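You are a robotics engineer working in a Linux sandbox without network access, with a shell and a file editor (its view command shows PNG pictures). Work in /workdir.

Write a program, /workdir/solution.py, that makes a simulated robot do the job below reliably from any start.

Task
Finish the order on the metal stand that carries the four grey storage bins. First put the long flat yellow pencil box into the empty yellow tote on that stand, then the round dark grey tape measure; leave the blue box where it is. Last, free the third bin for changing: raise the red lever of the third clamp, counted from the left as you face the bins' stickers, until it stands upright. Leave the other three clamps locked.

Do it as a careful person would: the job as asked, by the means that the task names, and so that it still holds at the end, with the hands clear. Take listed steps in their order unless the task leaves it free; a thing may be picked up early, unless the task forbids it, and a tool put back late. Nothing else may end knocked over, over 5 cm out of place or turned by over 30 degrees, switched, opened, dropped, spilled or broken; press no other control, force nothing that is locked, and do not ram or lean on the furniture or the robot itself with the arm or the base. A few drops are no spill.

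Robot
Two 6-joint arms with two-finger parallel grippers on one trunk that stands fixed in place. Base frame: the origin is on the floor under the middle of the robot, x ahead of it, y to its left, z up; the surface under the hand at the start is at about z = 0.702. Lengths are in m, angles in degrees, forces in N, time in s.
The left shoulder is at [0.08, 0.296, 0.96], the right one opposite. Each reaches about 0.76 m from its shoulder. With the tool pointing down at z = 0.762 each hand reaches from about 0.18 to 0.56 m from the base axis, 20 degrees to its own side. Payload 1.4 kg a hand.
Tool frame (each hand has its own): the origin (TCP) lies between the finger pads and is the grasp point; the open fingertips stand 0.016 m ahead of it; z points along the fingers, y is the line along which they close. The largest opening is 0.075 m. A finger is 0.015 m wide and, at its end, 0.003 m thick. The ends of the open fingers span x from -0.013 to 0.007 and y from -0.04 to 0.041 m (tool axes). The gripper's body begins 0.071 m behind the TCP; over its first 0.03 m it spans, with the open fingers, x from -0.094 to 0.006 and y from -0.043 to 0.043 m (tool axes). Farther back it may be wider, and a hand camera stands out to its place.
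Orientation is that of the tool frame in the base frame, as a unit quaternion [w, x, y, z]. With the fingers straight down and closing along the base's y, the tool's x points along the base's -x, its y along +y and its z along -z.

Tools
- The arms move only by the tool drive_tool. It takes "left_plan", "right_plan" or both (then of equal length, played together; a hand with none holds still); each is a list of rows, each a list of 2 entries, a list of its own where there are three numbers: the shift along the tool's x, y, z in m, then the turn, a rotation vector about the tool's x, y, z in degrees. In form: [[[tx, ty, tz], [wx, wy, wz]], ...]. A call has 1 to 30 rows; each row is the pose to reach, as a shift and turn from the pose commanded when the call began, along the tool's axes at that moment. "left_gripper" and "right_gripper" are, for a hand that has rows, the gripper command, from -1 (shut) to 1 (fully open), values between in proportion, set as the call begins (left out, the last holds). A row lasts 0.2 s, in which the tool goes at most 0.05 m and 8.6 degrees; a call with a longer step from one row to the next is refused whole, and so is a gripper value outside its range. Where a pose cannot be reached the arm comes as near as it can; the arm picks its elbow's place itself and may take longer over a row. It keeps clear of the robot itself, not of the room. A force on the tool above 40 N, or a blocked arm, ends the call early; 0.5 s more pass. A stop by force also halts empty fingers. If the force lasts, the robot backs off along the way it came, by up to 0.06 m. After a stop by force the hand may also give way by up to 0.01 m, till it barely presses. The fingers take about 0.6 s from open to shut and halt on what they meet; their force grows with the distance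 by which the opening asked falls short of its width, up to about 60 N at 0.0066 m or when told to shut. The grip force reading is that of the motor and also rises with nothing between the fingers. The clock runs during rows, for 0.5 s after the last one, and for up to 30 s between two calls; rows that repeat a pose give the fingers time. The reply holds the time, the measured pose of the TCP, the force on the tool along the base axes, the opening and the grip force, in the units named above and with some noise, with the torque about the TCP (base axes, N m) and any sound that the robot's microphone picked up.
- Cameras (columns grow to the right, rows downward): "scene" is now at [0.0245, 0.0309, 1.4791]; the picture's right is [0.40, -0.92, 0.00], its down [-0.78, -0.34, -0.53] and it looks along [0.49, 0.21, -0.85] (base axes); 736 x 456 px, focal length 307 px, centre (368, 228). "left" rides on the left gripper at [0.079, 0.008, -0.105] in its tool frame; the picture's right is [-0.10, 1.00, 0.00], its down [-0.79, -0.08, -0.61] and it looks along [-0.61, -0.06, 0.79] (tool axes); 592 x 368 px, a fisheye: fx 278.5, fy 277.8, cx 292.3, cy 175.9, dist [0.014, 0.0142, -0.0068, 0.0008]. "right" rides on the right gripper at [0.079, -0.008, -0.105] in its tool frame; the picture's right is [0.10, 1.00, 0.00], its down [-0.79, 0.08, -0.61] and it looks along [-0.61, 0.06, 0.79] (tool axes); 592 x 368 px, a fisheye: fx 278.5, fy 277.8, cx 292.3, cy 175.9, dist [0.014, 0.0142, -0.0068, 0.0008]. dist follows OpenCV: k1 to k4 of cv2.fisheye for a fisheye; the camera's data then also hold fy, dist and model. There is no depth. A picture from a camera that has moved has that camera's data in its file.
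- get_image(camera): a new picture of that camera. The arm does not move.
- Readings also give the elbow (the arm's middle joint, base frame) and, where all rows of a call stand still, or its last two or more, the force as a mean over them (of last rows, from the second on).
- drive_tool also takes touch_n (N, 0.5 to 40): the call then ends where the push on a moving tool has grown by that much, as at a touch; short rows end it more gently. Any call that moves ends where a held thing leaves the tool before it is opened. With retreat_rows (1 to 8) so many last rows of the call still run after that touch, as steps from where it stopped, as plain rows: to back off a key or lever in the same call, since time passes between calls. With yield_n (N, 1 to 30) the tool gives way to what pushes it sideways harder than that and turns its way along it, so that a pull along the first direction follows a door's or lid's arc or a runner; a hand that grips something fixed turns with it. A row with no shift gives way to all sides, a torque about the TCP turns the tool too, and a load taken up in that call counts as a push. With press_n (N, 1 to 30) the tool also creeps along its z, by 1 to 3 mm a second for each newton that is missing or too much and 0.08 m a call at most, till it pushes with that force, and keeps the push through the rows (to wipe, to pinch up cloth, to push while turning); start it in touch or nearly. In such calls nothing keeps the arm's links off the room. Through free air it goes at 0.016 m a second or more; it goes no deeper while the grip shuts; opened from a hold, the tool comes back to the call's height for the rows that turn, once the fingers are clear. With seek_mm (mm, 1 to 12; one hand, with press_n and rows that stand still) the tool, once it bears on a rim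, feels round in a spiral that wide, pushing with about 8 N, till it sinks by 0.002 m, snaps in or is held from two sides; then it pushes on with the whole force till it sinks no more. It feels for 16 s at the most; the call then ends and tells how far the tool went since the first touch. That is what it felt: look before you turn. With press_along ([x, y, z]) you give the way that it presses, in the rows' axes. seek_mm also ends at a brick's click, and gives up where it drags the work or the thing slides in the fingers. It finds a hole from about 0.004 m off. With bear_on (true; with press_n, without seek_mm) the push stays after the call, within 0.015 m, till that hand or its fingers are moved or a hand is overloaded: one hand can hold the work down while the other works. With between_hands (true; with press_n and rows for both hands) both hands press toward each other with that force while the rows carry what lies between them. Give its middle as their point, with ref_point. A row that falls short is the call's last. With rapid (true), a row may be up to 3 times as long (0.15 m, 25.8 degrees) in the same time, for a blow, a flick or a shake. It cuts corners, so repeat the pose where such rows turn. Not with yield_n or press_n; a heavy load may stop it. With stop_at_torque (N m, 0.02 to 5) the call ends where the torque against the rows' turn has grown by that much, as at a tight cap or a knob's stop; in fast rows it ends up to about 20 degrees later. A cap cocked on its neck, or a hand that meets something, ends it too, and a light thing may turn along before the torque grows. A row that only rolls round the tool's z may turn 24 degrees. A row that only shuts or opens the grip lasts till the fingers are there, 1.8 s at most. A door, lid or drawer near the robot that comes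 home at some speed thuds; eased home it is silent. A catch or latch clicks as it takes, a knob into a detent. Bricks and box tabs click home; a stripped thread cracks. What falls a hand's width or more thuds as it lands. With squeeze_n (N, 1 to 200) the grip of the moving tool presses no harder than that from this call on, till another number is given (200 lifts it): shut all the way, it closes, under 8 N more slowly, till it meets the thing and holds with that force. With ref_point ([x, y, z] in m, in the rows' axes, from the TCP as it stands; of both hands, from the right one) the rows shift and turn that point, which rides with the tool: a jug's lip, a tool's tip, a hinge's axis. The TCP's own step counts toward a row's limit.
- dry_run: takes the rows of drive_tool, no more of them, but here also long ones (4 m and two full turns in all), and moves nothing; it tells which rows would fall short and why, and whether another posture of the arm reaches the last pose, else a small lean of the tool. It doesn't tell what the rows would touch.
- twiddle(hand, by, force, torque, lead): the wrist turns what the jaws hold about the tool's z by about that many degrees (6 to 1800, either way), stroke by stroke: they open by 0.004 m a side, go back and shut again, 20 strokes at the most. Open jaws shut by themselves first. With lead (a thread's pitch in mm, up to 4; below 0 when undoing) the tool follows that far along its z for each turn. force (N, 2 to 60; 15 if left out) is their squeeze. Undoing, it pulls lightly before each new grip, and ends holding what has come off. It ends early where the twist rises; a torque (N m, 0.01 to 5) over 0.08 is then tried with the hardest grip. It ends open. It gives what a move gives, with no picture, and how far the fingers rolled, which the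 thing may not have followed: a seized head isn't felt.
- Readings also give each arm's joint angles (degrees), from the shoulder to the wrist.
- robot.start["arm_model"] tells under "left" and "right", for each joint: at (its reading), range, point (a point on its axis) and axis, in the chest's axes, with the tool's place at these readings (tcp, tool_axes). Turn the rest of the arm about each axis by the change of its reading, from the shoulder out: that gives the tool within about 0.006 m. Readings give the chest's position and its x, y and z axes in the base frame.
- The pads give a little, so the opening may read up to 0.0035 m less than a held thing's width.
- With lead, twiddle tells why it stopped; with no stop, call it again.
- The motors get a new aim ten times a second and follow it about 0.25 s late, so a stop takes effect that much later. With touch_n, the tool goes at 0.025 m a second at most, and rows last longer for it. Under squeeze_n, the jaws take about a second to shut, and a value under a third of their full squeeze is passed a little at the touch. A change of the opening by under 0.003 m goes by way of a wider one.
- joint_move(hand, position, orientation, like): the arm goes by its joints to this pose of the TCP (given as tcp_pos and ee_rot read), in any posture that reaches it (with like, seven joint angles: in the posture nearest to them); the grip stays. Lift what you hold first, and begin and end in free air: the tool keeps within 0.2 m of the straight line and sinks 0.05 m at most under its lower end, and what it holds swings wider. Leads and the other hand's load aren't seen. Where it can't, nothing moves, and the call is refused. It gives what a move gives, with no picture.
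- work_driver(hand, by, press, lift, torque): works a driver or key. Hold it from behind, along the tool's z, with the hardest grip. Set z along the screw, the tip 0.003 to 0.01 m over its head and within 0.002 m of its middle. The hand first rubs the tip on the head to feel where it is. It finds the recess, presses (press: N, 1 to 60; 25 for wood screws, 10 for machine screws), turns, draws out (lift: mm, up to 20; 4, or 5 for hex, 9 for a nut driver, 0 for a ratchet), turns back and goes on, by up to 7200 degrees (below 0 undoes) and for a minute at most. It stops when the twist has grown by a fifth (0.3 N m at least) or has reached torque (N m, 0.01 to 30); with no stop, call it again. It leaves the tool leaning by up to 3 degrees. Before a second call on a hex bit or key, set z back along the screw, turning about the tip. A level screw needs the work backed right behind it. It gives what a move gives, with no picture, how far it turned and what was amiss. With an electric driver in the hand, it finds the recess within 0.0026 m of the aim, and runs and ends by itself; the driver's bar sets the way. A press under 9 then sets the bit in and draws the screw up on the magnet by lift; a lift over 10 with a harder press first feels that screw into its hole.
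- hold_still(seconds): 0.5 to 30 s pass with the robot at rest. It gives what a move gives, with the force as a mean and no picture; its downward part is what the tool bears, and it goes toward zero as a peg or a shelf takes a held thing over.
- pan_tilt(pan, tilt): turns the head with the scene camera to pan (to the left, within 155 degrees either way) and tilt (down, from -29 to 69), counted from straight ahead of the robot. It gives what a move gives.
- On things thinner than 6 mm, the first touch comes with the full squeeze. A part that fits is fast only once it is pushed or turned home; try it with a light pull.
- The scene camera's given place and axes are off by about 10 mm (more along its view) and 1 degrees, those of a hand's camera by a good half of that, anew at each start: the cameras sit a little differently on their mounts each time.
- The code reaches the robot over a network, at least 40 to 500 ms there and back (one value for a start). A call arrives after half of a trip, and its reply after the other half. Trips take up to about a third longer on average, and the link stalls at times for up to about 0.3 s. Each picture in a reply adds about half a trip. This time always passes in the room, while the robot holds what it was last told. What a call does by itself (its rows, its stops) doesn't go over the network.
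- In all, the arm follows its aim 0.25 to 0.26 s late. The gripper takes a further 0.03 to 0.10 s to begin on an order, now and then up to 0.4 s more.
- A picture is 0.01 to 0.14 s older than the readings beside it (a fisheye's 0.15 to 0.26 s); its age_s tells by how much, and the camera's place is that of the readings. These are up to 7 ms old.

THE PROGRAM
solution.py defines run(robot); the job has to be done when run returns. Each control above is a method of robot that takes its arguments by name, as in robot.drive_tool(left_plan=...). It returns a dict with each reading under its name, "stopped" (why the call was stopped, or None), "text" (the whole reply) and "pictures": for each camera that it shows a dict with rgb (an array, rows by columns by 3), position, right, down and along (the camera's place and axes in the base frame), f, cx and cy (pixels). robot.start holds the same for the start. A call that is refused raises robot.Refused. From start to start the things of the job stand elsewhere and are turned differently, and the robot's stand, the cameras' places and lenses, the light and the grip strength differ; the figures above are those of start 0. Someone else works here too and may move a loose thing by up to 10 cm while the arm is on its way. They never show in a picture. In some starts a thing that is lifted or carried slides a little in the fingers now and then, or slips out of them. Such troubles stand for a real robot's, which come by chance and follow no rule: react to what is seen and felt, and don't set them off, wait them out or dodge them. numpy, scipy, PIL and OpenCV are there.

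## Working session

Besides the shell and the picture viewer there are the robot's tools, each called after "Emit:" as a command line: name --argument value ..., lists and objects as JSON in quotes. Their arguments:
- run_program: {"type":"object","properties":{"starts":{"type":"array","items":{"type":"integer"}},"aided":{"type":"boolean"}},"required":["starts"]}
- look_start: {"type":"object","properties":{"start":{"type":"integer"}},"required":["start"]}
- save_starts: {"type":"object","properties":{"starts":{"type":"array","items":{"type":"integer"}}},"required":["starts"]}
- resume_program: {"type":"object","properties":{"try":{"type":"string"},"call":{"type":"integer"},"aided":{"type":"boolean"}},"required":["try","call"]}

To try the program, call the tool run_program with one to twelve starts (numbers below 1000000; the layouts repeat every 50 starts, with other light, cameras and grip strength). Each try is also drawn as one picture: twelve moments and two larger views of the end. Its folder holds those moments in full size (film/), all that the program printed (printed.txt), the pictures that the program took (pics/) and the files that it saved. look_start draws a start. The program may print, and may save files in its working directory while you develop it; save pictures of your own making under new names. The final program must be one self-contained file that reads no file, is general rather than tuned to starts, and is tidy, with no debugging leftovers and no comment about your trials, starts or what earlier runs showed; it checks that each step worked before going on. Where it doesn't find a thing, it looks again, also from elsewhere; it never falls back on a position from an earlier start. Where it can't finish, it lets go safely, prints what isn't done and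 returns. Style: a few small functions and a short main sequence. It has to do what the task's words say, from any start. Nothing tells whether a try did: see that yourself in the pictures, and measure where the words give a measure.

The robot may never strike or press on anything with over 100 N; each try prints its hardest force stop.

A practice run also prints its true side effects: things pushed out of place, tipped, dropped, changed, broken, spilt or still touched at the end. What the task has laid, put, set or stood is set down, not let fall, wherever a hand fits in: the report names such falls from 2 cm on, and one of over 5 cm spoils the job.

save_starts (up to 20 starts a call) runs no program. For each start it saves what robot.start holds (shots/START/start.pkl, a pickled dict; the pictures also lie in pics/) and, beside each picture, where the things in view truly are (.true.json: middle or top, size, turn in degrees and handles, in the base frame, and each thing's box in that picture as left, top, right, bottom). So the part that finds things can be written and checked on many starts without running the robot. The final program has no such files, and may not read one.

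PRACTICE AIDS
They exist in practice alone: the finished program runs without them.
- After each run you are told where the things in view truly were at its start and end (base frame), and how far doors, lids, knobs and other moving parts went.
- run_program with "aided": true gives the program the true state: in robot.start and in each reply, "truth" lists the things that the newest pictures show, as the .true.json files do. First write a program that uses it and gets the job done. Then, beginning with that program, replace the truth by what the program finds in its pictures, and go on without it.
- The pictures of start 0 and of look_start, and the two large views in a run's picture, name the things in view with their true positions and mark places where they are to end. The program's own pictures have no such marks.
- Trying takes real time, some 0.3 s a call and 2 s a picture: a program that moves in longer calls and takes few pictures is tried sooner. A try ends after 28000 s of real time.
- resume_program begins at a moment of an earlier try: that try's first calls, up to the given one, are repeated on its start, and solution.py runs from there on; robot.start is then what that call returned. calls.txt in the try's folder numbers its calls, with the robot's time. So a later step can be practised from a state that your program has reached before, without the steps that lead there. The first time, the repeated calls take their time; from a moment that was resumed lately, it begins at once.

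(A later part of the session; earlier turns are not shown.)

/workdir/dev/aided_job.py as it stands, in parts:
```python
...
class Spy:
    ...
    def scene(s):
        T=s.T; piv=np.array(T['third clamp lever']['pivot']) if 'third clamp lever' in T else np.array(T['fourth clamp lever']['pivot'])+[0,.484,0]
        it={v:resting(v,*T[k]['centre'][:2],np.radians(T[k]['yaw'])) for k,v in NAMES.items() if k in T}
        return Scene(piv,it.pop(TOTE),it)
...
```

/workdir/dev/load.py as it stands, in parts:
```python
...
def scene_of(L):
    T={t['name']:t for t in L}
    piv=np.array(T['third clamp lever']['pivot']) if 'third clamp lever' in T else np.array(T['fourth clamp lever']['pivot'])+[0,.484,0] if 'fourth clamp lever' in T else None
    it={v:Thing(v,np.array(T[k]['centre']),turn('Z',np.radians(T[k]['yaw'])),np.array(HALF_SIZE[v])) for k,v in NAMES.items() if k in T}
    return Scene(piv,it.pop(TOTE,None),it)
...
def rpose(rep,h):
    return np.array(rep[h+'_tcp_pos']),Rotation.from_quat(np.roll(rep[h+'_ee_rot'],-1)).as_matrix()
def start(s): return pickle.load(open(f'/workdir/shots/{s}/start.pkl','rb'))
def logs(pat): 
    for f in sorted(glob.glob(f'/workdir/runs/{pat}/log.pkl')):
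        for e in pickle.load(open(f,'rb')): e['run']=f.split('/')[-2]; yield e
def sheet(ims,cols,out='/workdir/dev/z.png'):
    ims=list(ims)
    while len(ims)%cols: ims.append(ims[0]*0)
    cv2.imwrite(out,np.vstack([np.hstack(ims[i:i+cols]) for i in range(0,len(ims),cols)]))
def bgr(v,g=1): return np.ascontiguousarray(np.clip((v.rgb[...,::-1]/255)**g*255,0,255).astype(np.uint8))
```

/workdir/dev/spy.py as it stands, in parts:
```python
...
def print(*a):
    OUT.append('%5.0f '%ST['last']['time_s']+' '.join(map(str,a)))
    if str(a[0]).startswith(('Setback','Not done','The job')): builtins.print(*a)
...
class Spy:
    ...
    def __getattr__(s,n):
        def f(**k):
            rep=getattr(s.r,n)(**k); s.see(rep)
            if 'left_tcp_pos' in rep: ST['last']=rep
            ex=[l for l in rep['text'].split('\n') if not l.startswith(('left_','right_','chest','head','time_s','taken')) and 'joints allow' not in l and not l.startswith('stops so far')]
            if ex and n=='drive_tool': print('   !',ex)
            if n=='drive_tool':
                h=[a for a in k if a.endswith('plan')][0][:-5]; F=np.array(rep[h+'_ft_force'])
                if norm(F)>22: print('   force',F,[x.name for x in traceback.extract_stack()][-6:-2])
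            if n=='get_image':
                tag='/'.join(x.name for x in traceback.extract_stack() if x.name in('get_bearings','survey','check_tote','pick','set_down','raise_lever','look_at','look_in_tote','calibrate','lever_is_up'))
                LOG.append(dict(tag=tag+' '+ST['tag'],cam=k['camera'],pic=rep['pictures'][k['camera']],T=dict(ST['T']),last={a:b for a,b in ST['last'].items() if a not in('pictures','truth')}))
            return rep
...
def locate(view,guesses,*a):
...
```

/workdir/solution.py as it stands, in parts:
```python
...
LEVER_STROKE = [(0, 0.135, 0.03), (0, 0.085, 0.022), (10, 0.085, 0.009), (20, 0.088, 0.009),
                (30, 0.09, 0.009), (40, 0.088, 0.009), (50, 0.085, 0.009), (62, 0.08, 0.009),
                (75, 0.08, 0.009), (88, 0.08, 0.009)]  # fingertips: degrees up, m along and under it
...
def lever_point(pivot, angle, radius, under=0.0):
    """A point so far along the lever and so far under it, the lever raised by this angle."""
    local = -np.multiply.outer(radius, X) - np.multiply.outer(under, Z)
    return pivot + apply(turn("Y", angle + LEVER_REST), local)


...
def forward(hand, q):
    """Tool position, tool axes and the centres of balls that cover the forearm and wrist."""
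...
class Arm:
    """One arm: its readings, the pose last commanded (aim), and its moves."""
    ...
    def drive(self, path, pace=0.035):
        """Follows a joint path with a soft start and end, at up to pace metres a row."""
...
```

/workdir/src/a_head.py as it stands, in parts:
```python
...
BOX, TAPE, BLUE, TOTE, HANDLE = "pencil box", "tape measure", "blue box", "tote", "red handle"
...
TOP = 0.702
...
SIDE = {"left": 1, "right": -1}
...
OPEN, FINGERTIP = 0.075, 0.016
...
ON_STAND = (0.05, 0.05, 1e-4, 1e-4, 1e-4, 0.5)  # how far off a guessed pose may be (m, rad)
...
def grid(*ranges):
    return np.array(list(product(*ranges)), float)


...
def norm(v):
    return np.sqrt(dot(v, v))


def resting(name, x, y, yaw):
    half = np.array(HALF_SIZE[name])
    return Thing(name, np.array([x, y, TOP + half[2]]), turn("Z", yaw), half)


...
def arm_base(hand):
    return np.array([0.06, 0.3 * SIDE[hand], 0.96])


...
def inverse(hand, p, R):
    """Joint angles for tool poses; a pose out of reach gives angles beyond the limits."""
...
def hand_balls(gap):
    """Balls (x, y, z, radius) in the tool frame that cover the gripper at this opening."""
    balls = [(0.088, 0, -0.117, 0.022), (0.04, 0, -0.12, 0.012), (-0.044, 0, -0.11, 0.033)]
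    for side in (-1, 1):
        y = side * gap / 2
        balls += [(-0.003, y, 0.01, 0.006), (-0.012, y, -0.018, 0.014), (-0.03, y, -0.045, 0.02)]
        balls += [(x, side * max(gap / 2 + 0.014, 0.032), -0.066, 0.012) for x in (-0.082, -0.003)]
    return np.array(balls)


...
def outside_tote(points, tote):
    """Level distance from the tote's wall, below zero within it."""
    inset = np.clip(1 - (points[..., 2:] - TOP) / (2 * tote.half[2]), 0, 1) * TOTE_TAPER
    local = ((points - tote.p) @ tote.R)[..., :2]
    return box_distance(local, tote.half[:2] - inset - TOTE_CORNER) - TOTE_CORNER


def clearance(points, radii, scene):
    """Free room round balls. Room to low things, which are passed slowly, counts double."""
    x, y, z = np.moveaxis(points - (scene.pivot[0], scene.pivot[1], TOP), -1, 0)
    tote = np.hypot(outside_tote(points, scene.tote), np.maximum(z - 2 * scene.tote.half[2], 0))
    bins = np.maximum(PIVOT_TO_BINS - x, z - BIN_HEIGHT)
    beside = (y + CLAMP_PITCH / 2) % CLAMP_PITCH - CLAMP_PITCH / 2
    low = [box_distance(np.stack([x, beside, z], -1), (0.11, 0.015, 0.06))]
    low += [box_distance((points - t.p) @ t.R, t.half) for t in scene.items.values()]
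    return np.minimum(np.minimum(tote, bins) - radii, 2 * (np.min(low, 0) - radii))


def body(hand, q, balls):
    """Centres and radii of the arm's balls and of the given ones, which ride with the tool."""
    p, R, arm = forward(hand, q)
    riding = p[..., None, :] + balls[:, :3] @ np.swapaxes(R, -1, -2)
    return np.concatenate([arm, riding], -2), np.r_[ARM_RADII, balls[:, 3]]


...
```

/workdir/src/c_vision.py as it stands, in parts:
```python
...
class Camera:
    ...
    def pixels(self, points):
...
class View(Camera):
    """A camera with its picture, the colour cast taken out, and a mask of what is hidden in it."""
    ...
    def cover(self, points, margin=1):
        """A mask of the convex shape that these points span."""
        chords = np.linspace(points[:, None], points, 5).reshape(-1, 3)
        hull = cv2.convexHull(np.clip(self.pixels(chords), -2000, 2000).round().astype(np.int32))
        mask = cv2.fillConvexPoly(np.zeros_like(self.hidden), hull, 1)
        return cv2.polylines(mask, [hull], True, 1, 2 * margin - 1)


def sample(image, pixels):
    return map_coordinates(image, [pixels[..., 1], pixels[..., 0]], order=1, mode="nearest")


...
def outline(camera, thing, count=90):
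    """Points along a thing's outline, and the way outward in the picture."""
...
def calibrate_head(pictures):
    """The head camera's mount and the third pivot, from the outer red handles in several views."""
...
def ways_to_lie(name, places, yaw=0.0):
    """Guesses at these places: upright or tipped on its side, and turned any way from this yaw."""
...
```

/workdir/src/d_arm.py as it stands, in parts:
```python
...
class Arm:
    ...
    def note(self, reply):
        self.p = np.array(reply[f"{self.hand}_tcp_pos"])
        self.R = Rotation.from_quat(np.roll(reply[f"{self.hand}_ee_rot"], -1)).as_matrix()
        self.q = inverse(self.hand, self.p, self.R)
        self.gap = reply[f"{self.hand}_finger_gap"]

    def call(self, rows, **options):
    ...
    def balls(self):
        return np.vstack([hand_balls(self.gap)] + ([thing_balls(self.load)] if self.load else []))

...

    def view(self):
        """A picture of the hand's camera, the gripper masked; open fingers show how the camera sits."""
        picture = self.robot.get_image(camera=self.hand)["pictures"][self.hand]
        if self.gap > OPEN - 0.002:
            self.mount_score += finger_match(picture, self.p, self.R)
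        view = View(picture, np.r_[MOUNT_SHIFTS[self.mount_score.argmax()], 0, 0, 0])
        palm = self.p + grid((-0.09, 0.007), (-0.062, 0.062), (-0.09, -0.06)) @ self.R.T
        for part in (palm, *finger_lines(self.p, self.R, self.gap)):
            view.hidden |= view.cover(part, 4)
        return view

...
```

View /workdir/runs/010_start9/film.png

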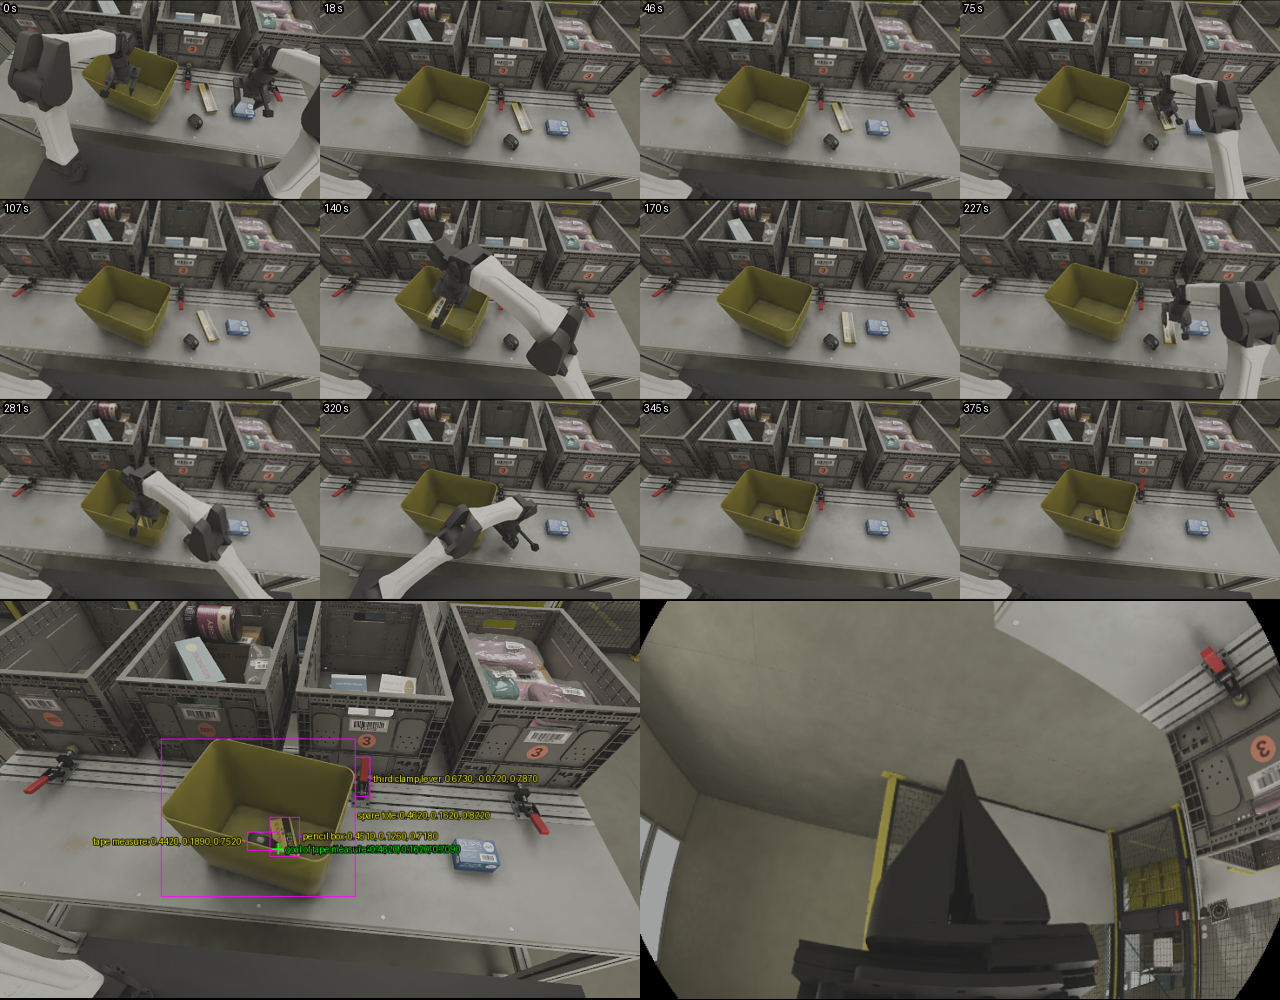

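```bash
cd /workdir && grep -v "\['stops so far[^']*'\]" runs/010_start11/out.txt | cut -c1-200 | tail -14; cat > /tmp/a.py <<'E'
exec(open('/workdir/dev/load.py').read())
ims=[]
for e in logs('01[0]*'):
    if e['tag'].startswith('raise_lever ') and e['cam']!='scene':
        h=e['cam']; l=e['last']; sc=scene_of(e['T'].values()); p,R=rpose(l,h)
        tip=p+R[:,2]*FINGERTIP
        if tip[2]>.76: continue
        if ims and last==e['run']: continue
        last=e['run']
        print(e['run'],h,sc.pivot,(tip-sc.pivot),np.degrees(inverse(h,p,R)).round(),'z',R[:,2],'y',R[:,1])
        im=bgr(View(e['pic']),.8); cv2.putText(im,e['run'],(3,20),0,.7,(0,255,0),2); ims.append(cv2.resize(im,None,fx=.75,fy=.75))
sheet(ims,4)
E
python3 /tmp/a.py
```

```text
  249   #27 l tape 0.68 d[ 8.  6. -2.] -2 true [0.428, -0.114, 0.735] -161.0 1
  254   #28 l tape 0.68 d[10.  5. -5.] -3 true [0.428, -0.114, 0.735] -161.0 1
  261   gap 0.0323 z 0.733 lag [ 0. -4.  7.]
  290   #31 l tape 0.86 d[ 3.  5. -0.] -4 true [0.487, 0.27, 0.739] -78.0 1
  305   gap 0.0 z 1.045 lag [ 2.  2. -1.]
  323    ! ['stops so far: 1, the hardest at 40 N', 'stopped in row 22 (right hand): the force on the tool passed its limit at 40 N (the readings are from after the stop); the commanded pose is now th
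  323 Setback: stopped in row 22 (right hand): the force on the tool passed its limit at 40 N (the readings are from after the stop); the commanded pose is now the measured one
  335   gap 0.0 z 1.037 lag [-15.   9. -10.]
  354    ! ['stops so far: 2, the hardest at 40 N', 'stopped in row 21 (right hand): the force on the tool passed its limit at 40 N (the readings are from after the stop); the commanded pose is now th
  354 Setback: stopped in row 21 (right hand): the force on the tool passed its limit at 40 N (the readings are from after the stop); the commanded pose is now the measured one
  366   gap 0.0 z 1.038 lag [-10.   7.  -9.]
  384    ! ['stops so far: 3, the hardest at 41 N', 'stopped in row 22 (right hand): the force on the tool passed its limit at 41 N (the readings are from after the stop); the commanded pose is now th
  384 Setback: stopped in row 22 (right hand): the force on the tool passed its limit at 41 N (the readings are from after the stop); the commanded pose is now the measured one
  391 Not done: raise the third lever
010_start11 right [ 0.7   -0.072  0.73 ] [-0.14   0.001 -0.001] [ 18.  61. 116. -61.   6.  72.] z [ 0.82   0.383 -0.425] y [0.263 0.407 0.875]
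010_start12 right [ 0.75  -0.072  0.73 ] [-0.138 -0.     0.   ] [  9.  71.  86. -35.  37.  70.] z [ 0.585  0.694 -0.419] y [0.27  0.321 0.908]
010_start13 right [ 0.7   -0.072  0.73 ] [-0.139  0.003  0.001] [ 29.  60. 117. -62.   1. -76.] z [ 0.784  0.458 -0.42 ] y [-0.481  0.018 -0.877]
010_start14 right [ 0.7   -0.022  0.73 ] [-0.138  0.    -0.   ] [ 19.  64. 105. -53.  19.  66.] z [ 0.696  0.585 -0.415] y [0.141 0.456 0.879]
010_start19 right [ 0.75  -0.072  0.73 ] [-0.137 -0.     0.001] [  9.  71.  86. -35.  37.  70.] z [ 0.586  0.694 -0.418] y [0.268 0.322 0.908]
010_start2 right [ 0.75  -0.122  0.73 ] [-0.14   0.001 -0.   ] [  2.  71.  82. -26.  46.  61.] z [ 0.521  0.742 -0.423] y [0.243 0.346 0.906]
010_start3 right [ 0.65  -0.072  0.73 ] [-0.139  0.001 -0.   ] [ 15.  59. 122. -64.  23.  64.] z [ 0.694  0.586 -0.419] y [0.142 0.459 0.877]
010_start4 right [ 0.75  -0.072  0.73 ] [-0.137  0.002 -0.   ] [  7.  76.  67. -11.  50.  41.] z [ 0.384  0.819 -0.427] y [-0.056  0.482  0.874]
010_start6 right [ 0.7   -0.022  0.73 ] [-0.14   0.001 -0.   ] [ 35.  62. 110. -57.  -4. -73.] z [ 0.785  0.454 -0.421] y [-0.481  0.019 -0.877]
010_start7 right [ 0.65  -0.022  0.73 ] [-0.137  0.003  0.001] [ 26.  59. 121. -66.   4.  73.] z [ 0.787  0.454 -0.419] y [0.222 0.425 0.878]
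010_start9 right [ 0.65  -0.072  0.73 ] [-0.139  0.001 -0.001] [ 15.  59. 122. -64.  23.  64.] z [ 0.693  0.585 -0.421] y [0.143 0.461 0.876]
```

View /workdir/dev/z.png

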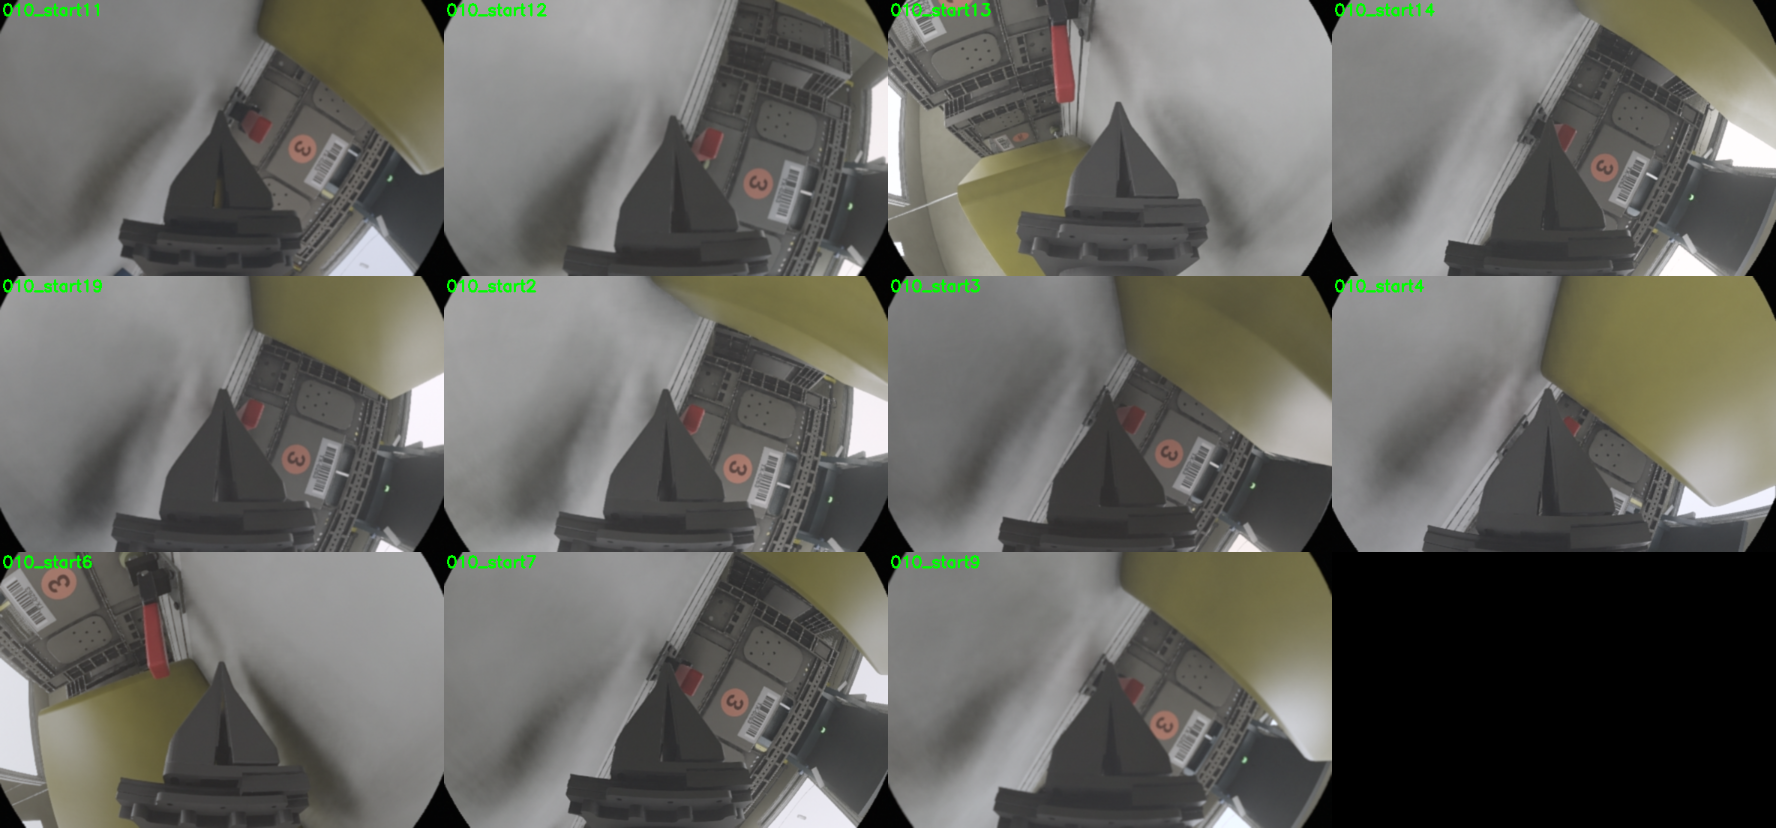

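```bash
cd /workdir && awk '$2>305 && $2<326' runs/010_start11/calls.txt; cat dev/exp_base.py; cat > dev/e3.py <<'E'

def run(robot):
    np.set_printoptions(precision=3,suppress=True,linewidth=170)
    robot.start['pictures']={'right':robot.get_image(camera='right')['pictures']['right']}
    arm=Arm(robot,'right')
    piv=np.array([.7,-.072,.73])
    angle, radius, under = np.transpose(LEVER_STROKE)
    tips = lever_point(piv, np.radians(angle), radius, under)
    R=arm.R.copy()
    for tip in tips[1:]:
        try: arm.drive([inverse('right',tip-FINGERTIP*R[:,2],R)],.01)
        except Setback as e: print(e); break
        r=robot.hold_still(seconds=.5); t=robot.get_image(camera='right')
        print(tip-piv,arm.p+FINGERTIP*arm.R[:,2]-piv,r['right_ft_force'],[{k:v for k,v in x.items() if k in('centre','angle','now','value')} for x in t['truth'] if 'third clamp' in x['name']])
E
cat src/[a-e]_*.py dev/e3.py > solution.py
```

```text
156 305.2 s drive_tool
157 311.7 s drive_tool
158 314.6 s drive_tool
159 315.7 s drive_tool
160 316.9 s drive_tool
161 317.4 s get_image
162 322.9 s drive_tool
import pickle
np.set_printoptions(precision=4,suppress=True,linewidth=170)
def tool_rot(az,tilt=0,roll=0,side=0):
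    az,tilt,roll,side=np.radians([az,tilt,roll,side])
    return (Rot.from_euler('z',az)*Rot.from_euler('y',np.pi-tilt)*Rot.from_euler('x',-side)*Rot.from_euler('z',roll)).as_matrix()
class B:
    def __init__(s,robot): s.r=robot; s.last=robot.start; s.log=[]
    def note(s,rep,tag=''):
        s.last=rep; s.log.append((tag,rep)); return rep
    def line(s,h,p,R,step=0.03,ang=7,**kw):
        p0,R0=pose(s.last,h); d=R0.T@(np.array(p)-p0); w=np.degrees(Rot.from_matrix(R0.T@R).as_rotvec())
        n=int(max(np.linalg.norm(d)/step,np.linalg.norm(w)/ang))+1
        assert n<=30,n
        rep=s.note(s.r.drive_tool(**{h+'_plan':[[list(d*k/n),list(w*k/n)] for k in range(1,n+1)]},**kw),'line')
        p1,R1=pose(rep,h); print(h,'t',rep['time_s'],'err',p1-p,np.degrees(Rot.from_matrix(R1@R.T).as_rotvec()).round(1),'F',rep[h+'_ft_force'],rep['stopped'],list(rep['pictures']))
        return rep
    def pic(s,c):
        rep=s.r.get_image(camera=c); s.log.append((c,rep)); return rep
    def grip(s,h,g,**kw): return s.note(s.r.drive_tool(**{h+'_plan':[[[0,0,0],[0,0,0]]],h+'_gripper':g},**kw))
    def save(s): pickle.dump(s.log,open('log.pkl','wb'))
```

Emit:
resume_program --try "010_start11" --call 161 --aided true

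```text
start 11: the program ran to its end; ended at 355 s after 28 calls; force stops 0; side effects: none; picture: runs/011_start11/film.png
truly, at the start (base frame, m): pencil box middle [0.557, -0.208, 0.714], turned -96.0 degrees; spare tote middle [0.551, 0.175, 0.822], turned 54.0 degrees; tape measure middle [0.447, -0.138, 0.735], turned 167.0 degrees; third clamp lever middle [0.64, -0.072, 0.743], turned to -0.0 degrees (shut 0.0, open 100.0); stationery box middle [0.555, -0.37, 0.724], turned -90.0 degrees; fourth clamp lever middle [0.64, -0.556, 0.743], turned to -0.0 degrees (shut 0.0, open 100.0); second clamp lever middle [0.64, 0.404, 0.743], turned to -0.0 degrees (shut 0.0, open 100.0); third clamp plunger middle [0.747, -0.072, 0.73], slid to 0.0004 (shut -0.001, open 0.024)
truly, at the end (base frame, m): pencil box middle [0.555, 0.146, 0.718], turned -18.0 degrees; spare tote middle [0.551, 0.175, 0.822], turned 54.0 degrees; tape measure middle [0.487, 0.27, 0.739], turned -78.0 degrees; third clamp lever middle [0.64, -0.072, 0.743], turned to -0.0 degrees (shut 0.0, open 100.0); third clamp plunger middle [0.747, -0.072, 0.73], slid to 0.0004 (shut -0.001, open 0.024); third clamp tip middle [0.791, -0.072, 0.73], slid to 0.002 (shut 0.0, open 0.005); cotton pad box middle [0.935, -0.012, 0.81], turned -88.0 degrees; tissue box middle [0.945, -0.157, 0.807], turned -97.0 degrees; stationery box middle [0.555, -0.37, 0.724], turned -90.0 degrees; storage bin middle [1.101, -0.072, 0.849], turned -90.0 degrees
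truly, parts that move: third clamp lever turns from 0 (shut) to 100 (open) degrees: -0 at the start, -0 to -0 on the way, -0 at the end; fourth clamp lever turns from 0 (shut) to 100 (open) degrees: -0 at the start, -0 to -0 on the way, -0 at the end; second clamp lever turns from 0 (shut) to 100 (open) degrees: -0 at the start, -0 to -0 on the way, -0 at the end; third clamp plunger slides from -1 (shut) to 24 (open) mm: 0.4 at the start, 0.4 to 0.4 on the way, 0.4 at the end; third clamp tip slides from 0 (shut) to 5 (open) mm: 2 at the start, 2 to 2 on the way, 2 at the end; fourth clamp plunger slides from -1 (shut) to 24 (open) mm: 0.4 at the start, 0.4 to 0.4 on the way, 0.4 at the end; fourth clamp tip slides from 0 (shut) to 5 (open) mm: 2 at the start, 2 to 2 on the way, 2 at the end
[-0.088  0.    -0.003] [-0.088  0.001 -0.001] [-4.3, -0.4, 2.8] [{'centre': [0.64, -0.072, 0.743], 'now': -0.0}, {'centre': [0.747, -0.072, 0.73], 'now': 0.0004}, {'centre': [0.791, -0.072, 0.73], 'now': 0.002}]
[-0.082  0.     0.024] [-0.089 -0.001  0.002] [1.9, 1.3, -5.8] [{'centre': [0.64, -0.072, 0.743], 'now': -0.0}, {'centre': [0.747, -0.072, 0.73], 'now': 0.0004}, {'centre': [0.791, -0.072, 0.73], 'now': 0.002}]
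[-0.079  0.     0.04 ] [-0.093 -0.004  0.007] [2.7, 0.8, -6.3] [{'centre': [0.64, -0.072, 0.743], 'now': -0.0}, {'centre': [0.747, -0.072, 0.73], 'now': 0.0004}, {'centre': [0.791, -0.072, 0.73], 'now': 0.002}]
[-0.072  0.     0.054] [-0.093 -0.007  0.01 ] [-1.6, 0.0, -5.1] [{'centre': [0.64, -0.072, 0.743], 'now': -0.0}, {'centre': [0.747, -0.072, 0.73], 'now': 0.0004}, {'centre': [0.791, -0.072, 0.73], 'now': 0.002}]
[-0.061  0.     0.064] [-0.088 -0.009  0.012] [-4.1, -1.1, -4.9] [{'centre': [0.64, -0.072, 0.743], 'now': -0.0}, {'centre': [0.747, -0.072, 0.73], 'now': 0.0004}, {'centre': [0.791, -0.072, 0.73], 'now': 0.002}]
[-0.047  0.     0.071] [-0.078 -0.011  0.017] [-4.3, -0.8, -3.0] [{'centre': [0.64, -0.072, 0.743], 'now': -0.0}, {'centre': [0.747, -0.072, 0.73], 'now': 0.0004}, {'centre': [0.791, -0.072, 0.73], 'now': 0.002}]
[-0.03   0.     0.075] [-0.03   0.     0.079] [-3.9, -1.0, 0.8] [{'centre': [0.64, -0.072, 0.743], 'now': -0.0}, {'centre': [0.747, -0.072, 0.73], 'now': 0.0004}, {'centre': [0.791, -0.072, 0.73], 'now': 0.002}]
[-0.012  0.     0.08 ] [-0.013  0.002  0.087] [-5.7, -0.2, 2.2] [{'centre': [0.64, -0.072, 0.743], 'now': -0.0}, {'centre': [0.747, -0.072, 0.73], 'now': 0.0004}, {'centre': [0.791, -0.072, 0.73], 'now': 0.002}]
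[0.006 0.    0.08 ] [0.006 0.003 0.088] [-5.5, -0.6, 1.6] [{'centre': [0.64, -0.072, 0.743], 'now': -0.0}, {'centre': [0.747, -0.072, 0.73], 'now': 0.0004}, {'centre': [0.791, -0.072, 0.73], 'now': 0.002}]
```

```bash
cd /workdir && cat > dev/e3.py <<'E'

def run(robot):
    np.set_printoptions(precision=3,suppress=True,linewidth=170)
    robot.start['pictures']={'right':robot.get_image(camera='right')['pictures']['right']}
    arm=Arm(robot,'right')
    piv=np.array([.7,-.072,.73])
    angle, radius, under = np.transpose(LEVER_STROKE)
    tips = lever_point(piv, np.radians(angle), radius, under)+.006*Y
    R=arm.R.copy()
    def tipof(q):
        p,R,_=forward('right',q); return p+FINGERTIP*R[...,2]
    for tip in tips[1:3]:
        q=inverse('right',tip-FINGERTIP*R[:,2],R); arm.drive([q],.01)
    J=(tipof(q+1e-5*np.eye(6))-tipof(q))/1e-5
    print('J z',J@Z)
    for F in range(2,26,2):
        try: arm.drive([q+J@Z*F/np.array([80,80,80,10,10,10])],.02)
        except Setback as e: print(e); break
        r=robot.hold_still(seconds=.5); t=robot.get_image(camera='scene')
        print(F,tipof(arm.q)-piv,'q-q0',arm.q-q,'aim-q',arm.aim-arm.q,r['right_ft_force'],[x['now'] for x in t['truth'] if 'third clamp lever' in x['name']])
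        if tipof(arm.q)[2]-piv[2]>.04: break
    robot.get_image(camera='right')
E
cat src/[a-e]_*.py dev/e3.py > solution.py
```

```text
(no output)
```

Emit:
resume_program --try "010_start11" --call 161 --aided true

```text
start 11: the program ran to its end; ended at 336 s after 13 calls; force stops 0; side effects: none; picture: runs/012_start11/film.png
truly, at the start (base frame, m): pencil box middle [0.557, -0.208, 0.714], turned -96.0 degrees; spare tote middle [0.551, 0.175, 0.822], turned 54.0 degrees; tape measure middle [0.447, -0.138, 0.735], turned 167.0 degrees; third clamp lever middle [0.64, -0.072, 0.743], turned to -0.0 degrees (shut 0.0, open 100.0); stationery box middle [0.555, -0.37, 0.724], turned -90.0 degrees; fourth clamp lever middle [0.64, -0.556, 0.743], turned to -0.0 degrees (shut 0.0, open 100.0); second clamp lever middle [0.64, 0.404, 0.743], turned to -0.0 degrees (shut 0.0, open 100.0); third clamp plunger middle [0.747, -0.072, 0.73], slid to 0.0004 (shut -0.001, open 0.024)
truly, at the end (base frame, m): pencil box middle [0.555, 0.146, 0.718], turned -18.0 degrees; spare tote middle [0.551, 0.175, 0.822], turned 54.0 degrees; tape measure middle [0.487, 0.27, 0.739], turned -78.0 degrees; third clamp lever middle [0.723, -0.072, 0.788], turned to 99.1 degrees (shut 0.0, open 100.0); third clamp plunger middle [0.725, -0.072, 0.73], slid to 0.0217 (shut -0.001, open 0.024); third clamp tip middle [0.772, -0.072, 0.73], slid to -0.0 (shut 0.0, open 0.005); cotton pad box middle [0.935, -0.012, 0.81], turned -88.0 degrees; stationery box middle [0.555, -0.37, 0.724], turned -90.0 degrees; tissue box middle [0.945, -0.157, 0.807], turned -97.0 degrees
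truly, parts that move: third clamp lever turns from 0 (shut) to 100 (open) degrees: -0 at the start, -0 to 99.1 on the way, 99.1 at the end; fourth clamp lever turns from 0 (shut) to 100 (open) degrees: -0 at the start, -0 to -0 on the way, -0 at the end; second clamp lever turns from 0 (shut) to 100 (open) degrees: -0 at the start, -0 to -0 on the way, -0 at the end; third clamp plunger slides from -1 (shut) to 24 (open) mm: 0.4 at the start, 0.4 to 21.7 on the way, 21.7 at the end; third clamp tip slides from 0 (shut) to 5 (open) mm: 2 at the start, -0 to 2.1 on the way, -0 at the end
J z [ 0.    -0.582 -0.351 -0.219  0.028  0.038]
2 [-0.092  0.004  0.002] q-q0 [ 0.002  0.03   0.003  0.019  0.    -0.005] aim-q [-0.002 -0.044 -0.012 -0.063  0.005  0.013] [1.4, 1.1, -6.4] [0.0]
4 [-0.091  0.004  0.005] q-q0 [-0.001  0.027  0.004  0.013  0.008 -0.005] aim-q [ 0.001 -0.056 -0.021 -0.1    0.004  0.02 ] [-0.9, 0.1, -7.7] [1.0]
6 [-0.057  0.015  0.084] q-q0 [-0.003 -0.034 -0.028 -0.124  0.016  0.015] aim-q [ 0.003 -0.009  0.002 -0.008  0.001  0.008] [0.2, -0.6, -1.6] [99.1]
```

```bash
cd /workdir && python3 - <<'E'
import re
def sub(f,a,b):
    s=open(f).read(); assert s.count(a)==1,(f,a,s.count(a)); open(f,'w').write(s.replace(a,b))
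sub('src/a_head.py','''    """Free room round balls. Room to low things, which are passed slowly, counts double."""
    x, y, z = np.moveaxis(points - (scene.pivot[0], scene.pivot[1], TOP), -1, 0)
    tote = np.hypot(outside_tote(points, scene.tote), np.maximum(z - 2 * scene.tote.half[2], 0))
''','''    """Free room round the balls of one body, which has to be on one side of the tote's wall.

    Room to low things, which are passed slowly, counts double.
    """
    x, y, z = np.moveaxis(points - (scene.pivot[0], scene.pivot[1], TOP), -1, 0)
    wall, over = outside_tote(points, scene.tote), z - 2 * scene.tote.half[2]
    side = np.sign(np.take_along_axis(wall, z.argmin(-1)[..., None], -1))
    tote = np.where(over > 0, np.hypot(wall, over), np.maximum(side * wall, over))
''')
sub('src/a_head.py','''    balls = [(0.088, 0, -0.117, 0.022), (0.04, 0, -0.12, 0.012), (-0.044, 0, -0.11, 0.033)]
''','''    balls = [(0.088, 0, -0.117, 0.022), (0.05, 0, -0.12, 0.016), (0.01, 0, -0.12, 0.022),
             (-0.044, 0, -0.11, 0.033)]
''')
sub('src/d_arm.py','''        self.gap = reply[f"{self.hand}_finger_gap"]
''','''        self.elbow = np.array(reply[f"{self.hand}_elbow"])
        self.gap = reply[f"{self.hand}_finger_gap"]
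''')
sub('src/d_arm.py','''    def view(self):''','''    def hide(self, view):
        """Masks the arm and its load in a view of the head's camera."""
        upper = np.linspace(arm_base(self.hand), self.elbow, 7)
        for centre, radius in [*zip(*body(self.hand, self.q, self.balls())), *product(upper, [0.05])]:
            view.hidden |= view.cover(centre + (radius + 0.012) * BALL)

    def view(self):''')
sub('src/a_head.py','''def resting(name''','''BALL = np.vstack([np.eye(3), -np.eye(3), grid(*[(-0.58, 0.58)] * 3)])


def resting(name''')
E
cat > dev/t15.py <<'E'
exec(open('/workdir/dev/load.py').read())
rng=np.random.default_rng(0); ims=[]; res=[]
for e in logs(sys.argv[1]):
    if not e['tag'].startswith('check_tote'): continue
    l=e['last']; sc=scene_of(e['T'].values()); v=View(e['pic'])
    for h in SIDE:
        a=Arm.__new__(Arm); a.hand=h; a.load=None; a.note(l)
        if abs(a.q[0])<1.15 or a.q[0]*SIDE[h]<0:
            th=sc.items[BOX if 'pencil' in e['tag'] else TAPE]; a.load=replace(th,p=(th.p-a.p)@a.R,R=a.R.T@th.R); act=(h,a.p[2])
        a.hide(v)
    out=[]
    for k in range(3):
        an=rng.uniform(0,6.3); d=np.array([np.cos(an),np.sin(an),0])*(0.1 if k else 0)
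        t=locate(v,ways_to_lie(TOTE,[sc.tote.p+d],sc.tote.yaw+.08*k),.11,ON_STAND)
        out+=[v.share]+([norm(t.p-sc.tote.p),abs((np.degrees(t.yaw-sc.tote.yaw)+90)%180-90)] if t else [1,99])
    pts,_=outline(v,sc.tote); hid=(sample(v.hidden,v.pixels(pts))>0).mean()
    res.append(out+[hid])
    if max(out[1::3])>.035 or max(out[2::3])>6 or hid>.6:
        print(e['run'],act,np.array(out),round(hid,2))
        im=bgr(v); im[v.hidden>0]//=2
        if t: 
            for p in v.pixels(outline(v,t)[0]): cv2.circle(im,tuple(p.round().astype(int)),1,(0,0,255),-1)
        ims.append(im[80:380,130:530])
res=np.array(res); print(len(res),np.percentile(res,[0,10,50,90,100],axis=0))
if ims: sheet(ims[:12],4)
E
python3 dev/t15.py '010*'
```

```text
010_start10 ('left', np.float64(1.0149)) [0.434 0.034 1.621 0.434 0.034 1.637 0.434 0.034 1.616] 0.61
010_start3 ('right', np.float64(0.7689)) [ 0.358  1.    99.     0.351  1.    99.     0.357  1.    99.   ] 0.0
010_start3 ('left', np.float64(0.7805)) [ 0.403  1.    99.     0.412  1.    99.     0.4    1.    99.   ] 0.08
010_start9 ('right', np.float64(0.7674)) [ 0.392  1.    99.     0.379  1.    99.     0.392  1.    99.   ] 0.0
010_start9 ('right', np.float64(1.0319)) [ 0.401  1.    99.     0.401  1.    99.     0.425  0.098 89.095] 0.2
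010_start9 ('right', np.float64(0.7681)) [ 0.391  1.    99.     0.384  1.    99.     0.391  1.    99.   ] 0.0
010_start9 ('right', np.float64(1.0272)) [ 0.408  1.    99.     0.409  1.    99.     0.407  1.    99.   ] 0.22
010_start9 ('right', np.float64(0.7769)) [ 0.388  1.    99.     0.385  1.    99.     0.311  1.    99.   ] 0.0
010_start9 ('right', np.float64(1.0305)) [ 0.429  0.096 89.456  0.43   0.096 89.435  0.413  1.    99.   ] 0.26
010_start9 ('right', np.float64(0.7729)) [ 0.303  1.    99.     0.296  1.    99.     0.275  1.    99.   ] 0.0
010_start9 ('right', np.float64(1.0253)) [ 0.37   1.    99.     0.371  1.    99.     0.371  1.    99.   ] 0.18
010_start9 ('left', np.float64(1.0212)) [ 0.357  1.    99.     0.358  1.    99.     0.357  1.    99.   ] 0.19
69 [[ 0.303  0.002  0.031  0.296  0.002  0.089  0.275  0.002  0.005  0.   ]
 [ 0.399  0.004  0.248  0.398  0.004  0.245  0.399  0.004  0.277  0.   ]
 [ 0.574  0.011  0.931  0.573  0.011  0.889  0.573  0.011  0.945  0.2  ]
 [ 0.718  1.    99.     0.718  1.    99.     0.718  1.    99.     0.347]
 [ 0.775  1.    99.     0.776  1.    99.     0.775  1.    99.     0.611]]
```

View /workdir/dev/z.png

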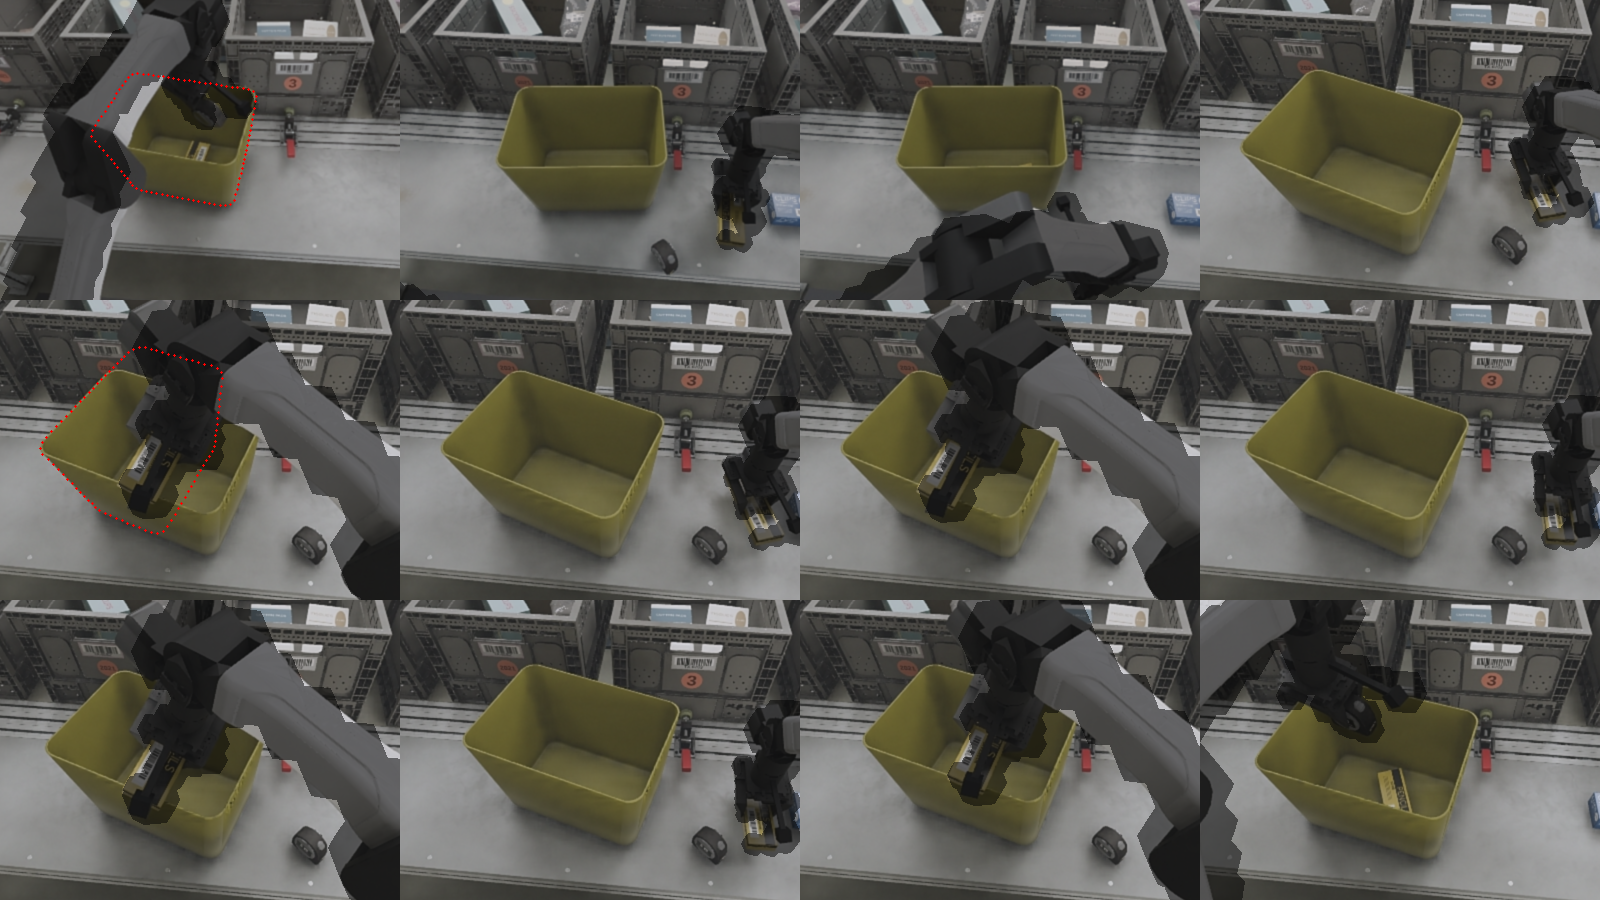

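```bash
cd /workdir && python3 - <<'E'
s=open('dev/load.py').read()
s=s.replace("""        for e in pickle.load(open(f,'rb')): e['run']=f.split('/')[-2]; yield e""","""        L=pickle.load(open(f,'rb')); m,pv=calibrate_head([e['pic'] for e in L[:6]])
        for e in L: e['run']=f.split('/')[-2]; e['mount']=m; e['pivot']=pv; yield e""")
s+='''
def arm_of(l,h):
    a=Arm.__new__(Arm); a.hand=h; a.load=None; a.note(l); return a
'''
open('dev/load.py','w').write(s)
E
sed -i "s/v=View(e\['pic'\])/v=View(e['pic'],e['mount'])/; s/>.035 or max(out\[2::3\])>6/>.01 or max(out[2::3])>3/" dev/t15.py; python3 dev/t15.py '0[01][0689]*'
```

```text
Traceback (most recent call last):
  File "/workdir/dev/t15.py", line 3, in <module>
    for e in logs(sys.argv[1]):
             ~~~~^^^^^^^^^^^^^
  File "<string>", line 17, in logs
  File "/workdir/src/c_vision.py", line 204, in calibrate_head
    raise Setback("the row of clamps is not in sight")
Setback: the row of clamps is not in sight
```

```bash
cd /workdir && python3 dev/t15.py '010*'; python3 dev/t15.py '009*'
```

```text
010_start10 ('left', np.float64(1.0149)) [0.422 0.006 0.1   0.421 0.006 0.114 0.421 0.006 0.096] 0.63
69 [[0.422 0.    0.007 0.421 0.    0.004 0.421 0.    0.005 0.   ]
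 [0.534 0.002 0.128 0.534 0.002 0.065 0.534 0.002 0.114 0.   ]
 [0.61  0.004 0.51  0.61  0.004 0.565 0.61  0.004 0.506 0.189]
 [0.715 0.006 1.215 0.715 0.006 1.211 0.715 0.006 1.208 0.344]
 [0.786 0.007 1.704 0.786 0.007 1.681 0.786 0.007 1.76  0.633]]
12 [[0.554 0.001 0.016 0.554 0.001 0.009 0.554 0.001 0.004 0.   ]
 [0.618 0.001 0.034 0.618 0.001 0.015 0.618 0.001 0.035 0.   ]
 [0.671 0.003 0.152 0.671 0.003 0.168 0.671 0.003 0.144 0.167]
 [0.733 0.004 0.866 0.733 0.004 0.804 0.733 0.004 0.852 0.317]
 [0.738 0.004 0.882 0.738 0.004 0.947 0.738 0.004 0.881 0.378]]
```

```bash
cd /workdir && for s in 6 19; do echo == $s; grep -v "\['stops so far[^']*'\]" runs/010_start$s/out.txt | cut -c1-200 | head -17; done; grep -h MOVE runs/010*/out.txt | awk '{print $3,$5,$7}' | sort | awk '{k=$1" "$2; a[k]=a[k]" "$3} END{for(k in a) print k":"a[k]}'
```

```text
== 6
   46 MOVE pencil box right cost 7.1 shift 0.0 lean 0 bank 10 from [ 0.585 -0.076] to [ 0.468 -0.085  0.702]  3s
   57   #10 r penc 0.71 d[-2. 15.  6.] 4 true [0.585, -0.074, 0.714] -67.0 0
   61   #11 r penc 0.79 d[-0. 14.  5.] 5 true [0.585, -0.074, 0.714] -67.0 0
   71 Setback: the fingers did not get round the pencil box
   79 MOVE pencil box right cost 7.1 shift 0.0 lean 0 bank 10 from [ 0.585 -0.075] to [ 0.468 -0.085  0.702]  3s
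   90   #13 r penc 0.71 d[-3. 15.  6.] 4 true [0.585, -0.074, 0.714] -67.0 0
   93   #14 r penc 0.77 d[-1. 14.  4.] 5 true [0.585, -0.074, 0.714] -67.0 0
   98   gap 0.0607 z 0.728 lag [ 3. -1.  7.]
  113   #16 r penc 0.89 d[-4.  9.  2.] 4 true [0.48, -0.091, 0.714] -5.0 0
  121 MOVE pencil box left cost 2.4 shift 0.0 lean 21 bank -5 from [ 0.478 -0.092] to [0.529 0.193 0.707] TOTE 3s
  134   #18 l penc 0.68 d[-2. 12. -5.] 1 true [0.48, -0.091, 0.714] -5.0 0
  138   #19 l penc 0.73 d[ 5. 13. -8.] 1 true [0.48, -0.091, 0.714] -5.0 0
  149   gap 0.0609 z 0.719 lag [ 6. -6. 18.]
  171   #22 l penc 0.55 d[-13.   9.  -7.] 1 true [0.534, 0.189, 0.718] -12.0 0
  181 MOVE tape measure left cost 2.7 shift 0.0 lean -7 bank 5 from [ 0.351 -0.012] to [0.458 0.129 0.707] TOTE 1s
  192   #25 l tape 0.86 d[ 3. 25.  5.] 2 true [0.354, -0.011, 0.735] -44.0 1
  196   #26 l tape 0.77 d[ 2. 21.  9.] 0 true [0.354, -0.011, 0.735] -44.0 1
== 19
   50 MOVE pencil box left cost 4.6 shift 0.0 lean 14 bank -8 from [ 0.462 -0.091] to [0.586 0.178 0.707] TOTE 2s
   64   #10 l penc 0.76 d[  5. -22.   4.] 2 true [0.461, -0.089, 0.714] -122.0 0
   70   #11 l penc 0.72 d[  2. -23.   7.] 1 true [0.461, -0.089, 0.714] -122.0 0
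   81 Setback: the fingers did not get round the pencil box
   92 MOVE pencil box left cost 4.6 shift 0.0 lean 14 bank -8 from [ 0.461 -0.09 ] to [0.585 0.177 0.707] TOTE 2s
  105   #13 l penc 0.76 d[  6. -23.   4.] 2 true [0.46, -0.088, 0.714] -122.0 0
  112   #14 l penc 0.73 d[ -0. -21.   4.] 1 true [0.46, -0.088, 0.714] -122.0 0
  118   gap 0.0599 z 0.731 lag [ 2. -0.  7.]
  143   #17 l penc 0.67 d[ 39. -13.   5.] 1 true [0.587, 0.18, 0.718] 169.0 0
  154 MOVE tape measure right cost 12.1 shift 0.0 lean 0 bank 32 from [ 0.624 -0.029] to [ 0.48  -0.085  0.702]  1s
  163   #20 r tape 0.74 d[-1.  1. -2.] -4 true [0.625, -0.027, 0.735] 138.0 1
  166   #21 r tape 0.74 d[ 1.  2. -5.] -3 true [0.625, -0.027, 0.735] 138.0 1
  176   gap 0.0319 z 0.735 lag [5. 3. 9.]
  197   #23 r tape 0.84 d[-0. -0. -1.] -0 true [0.482, -0.083, 0.735] -159.0 1
  205 MOVE tape measure left cost 2.5 shift 0.0 lean -28 bank 0 from [ 0.481 -0.083] to [0.489 0.112 0.707] TOTE 0s
  217   #25 l tape 0.70 d[ -2. -13.   4.] 1 true [0.482, -0.083, 0.735] -159.0 1
  222   #26 l tape 0.71 d[ -2. -15.   1.] 2 true [0.482, -0.083, 0.735] -159.0 1
pencil left: 1.7 2.0 2.4 2.8 3.0 3.5 4.1 4.6 4.6 4.7
tape left: 0.4 0.4 0.5 0.7 0.8 1.0 1.1 1.1 1.2 1.3 2.0 2.5 2.7
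tape right: 0.4 0.4 12.1 3.5 4.2 5.3 5.5
pencil right: 4.8 5.1 5.3 5.7 5.9 6.2 6.6 7.1 7.1 7.3 7.4 7.4 7.4 7.4 9.4
```

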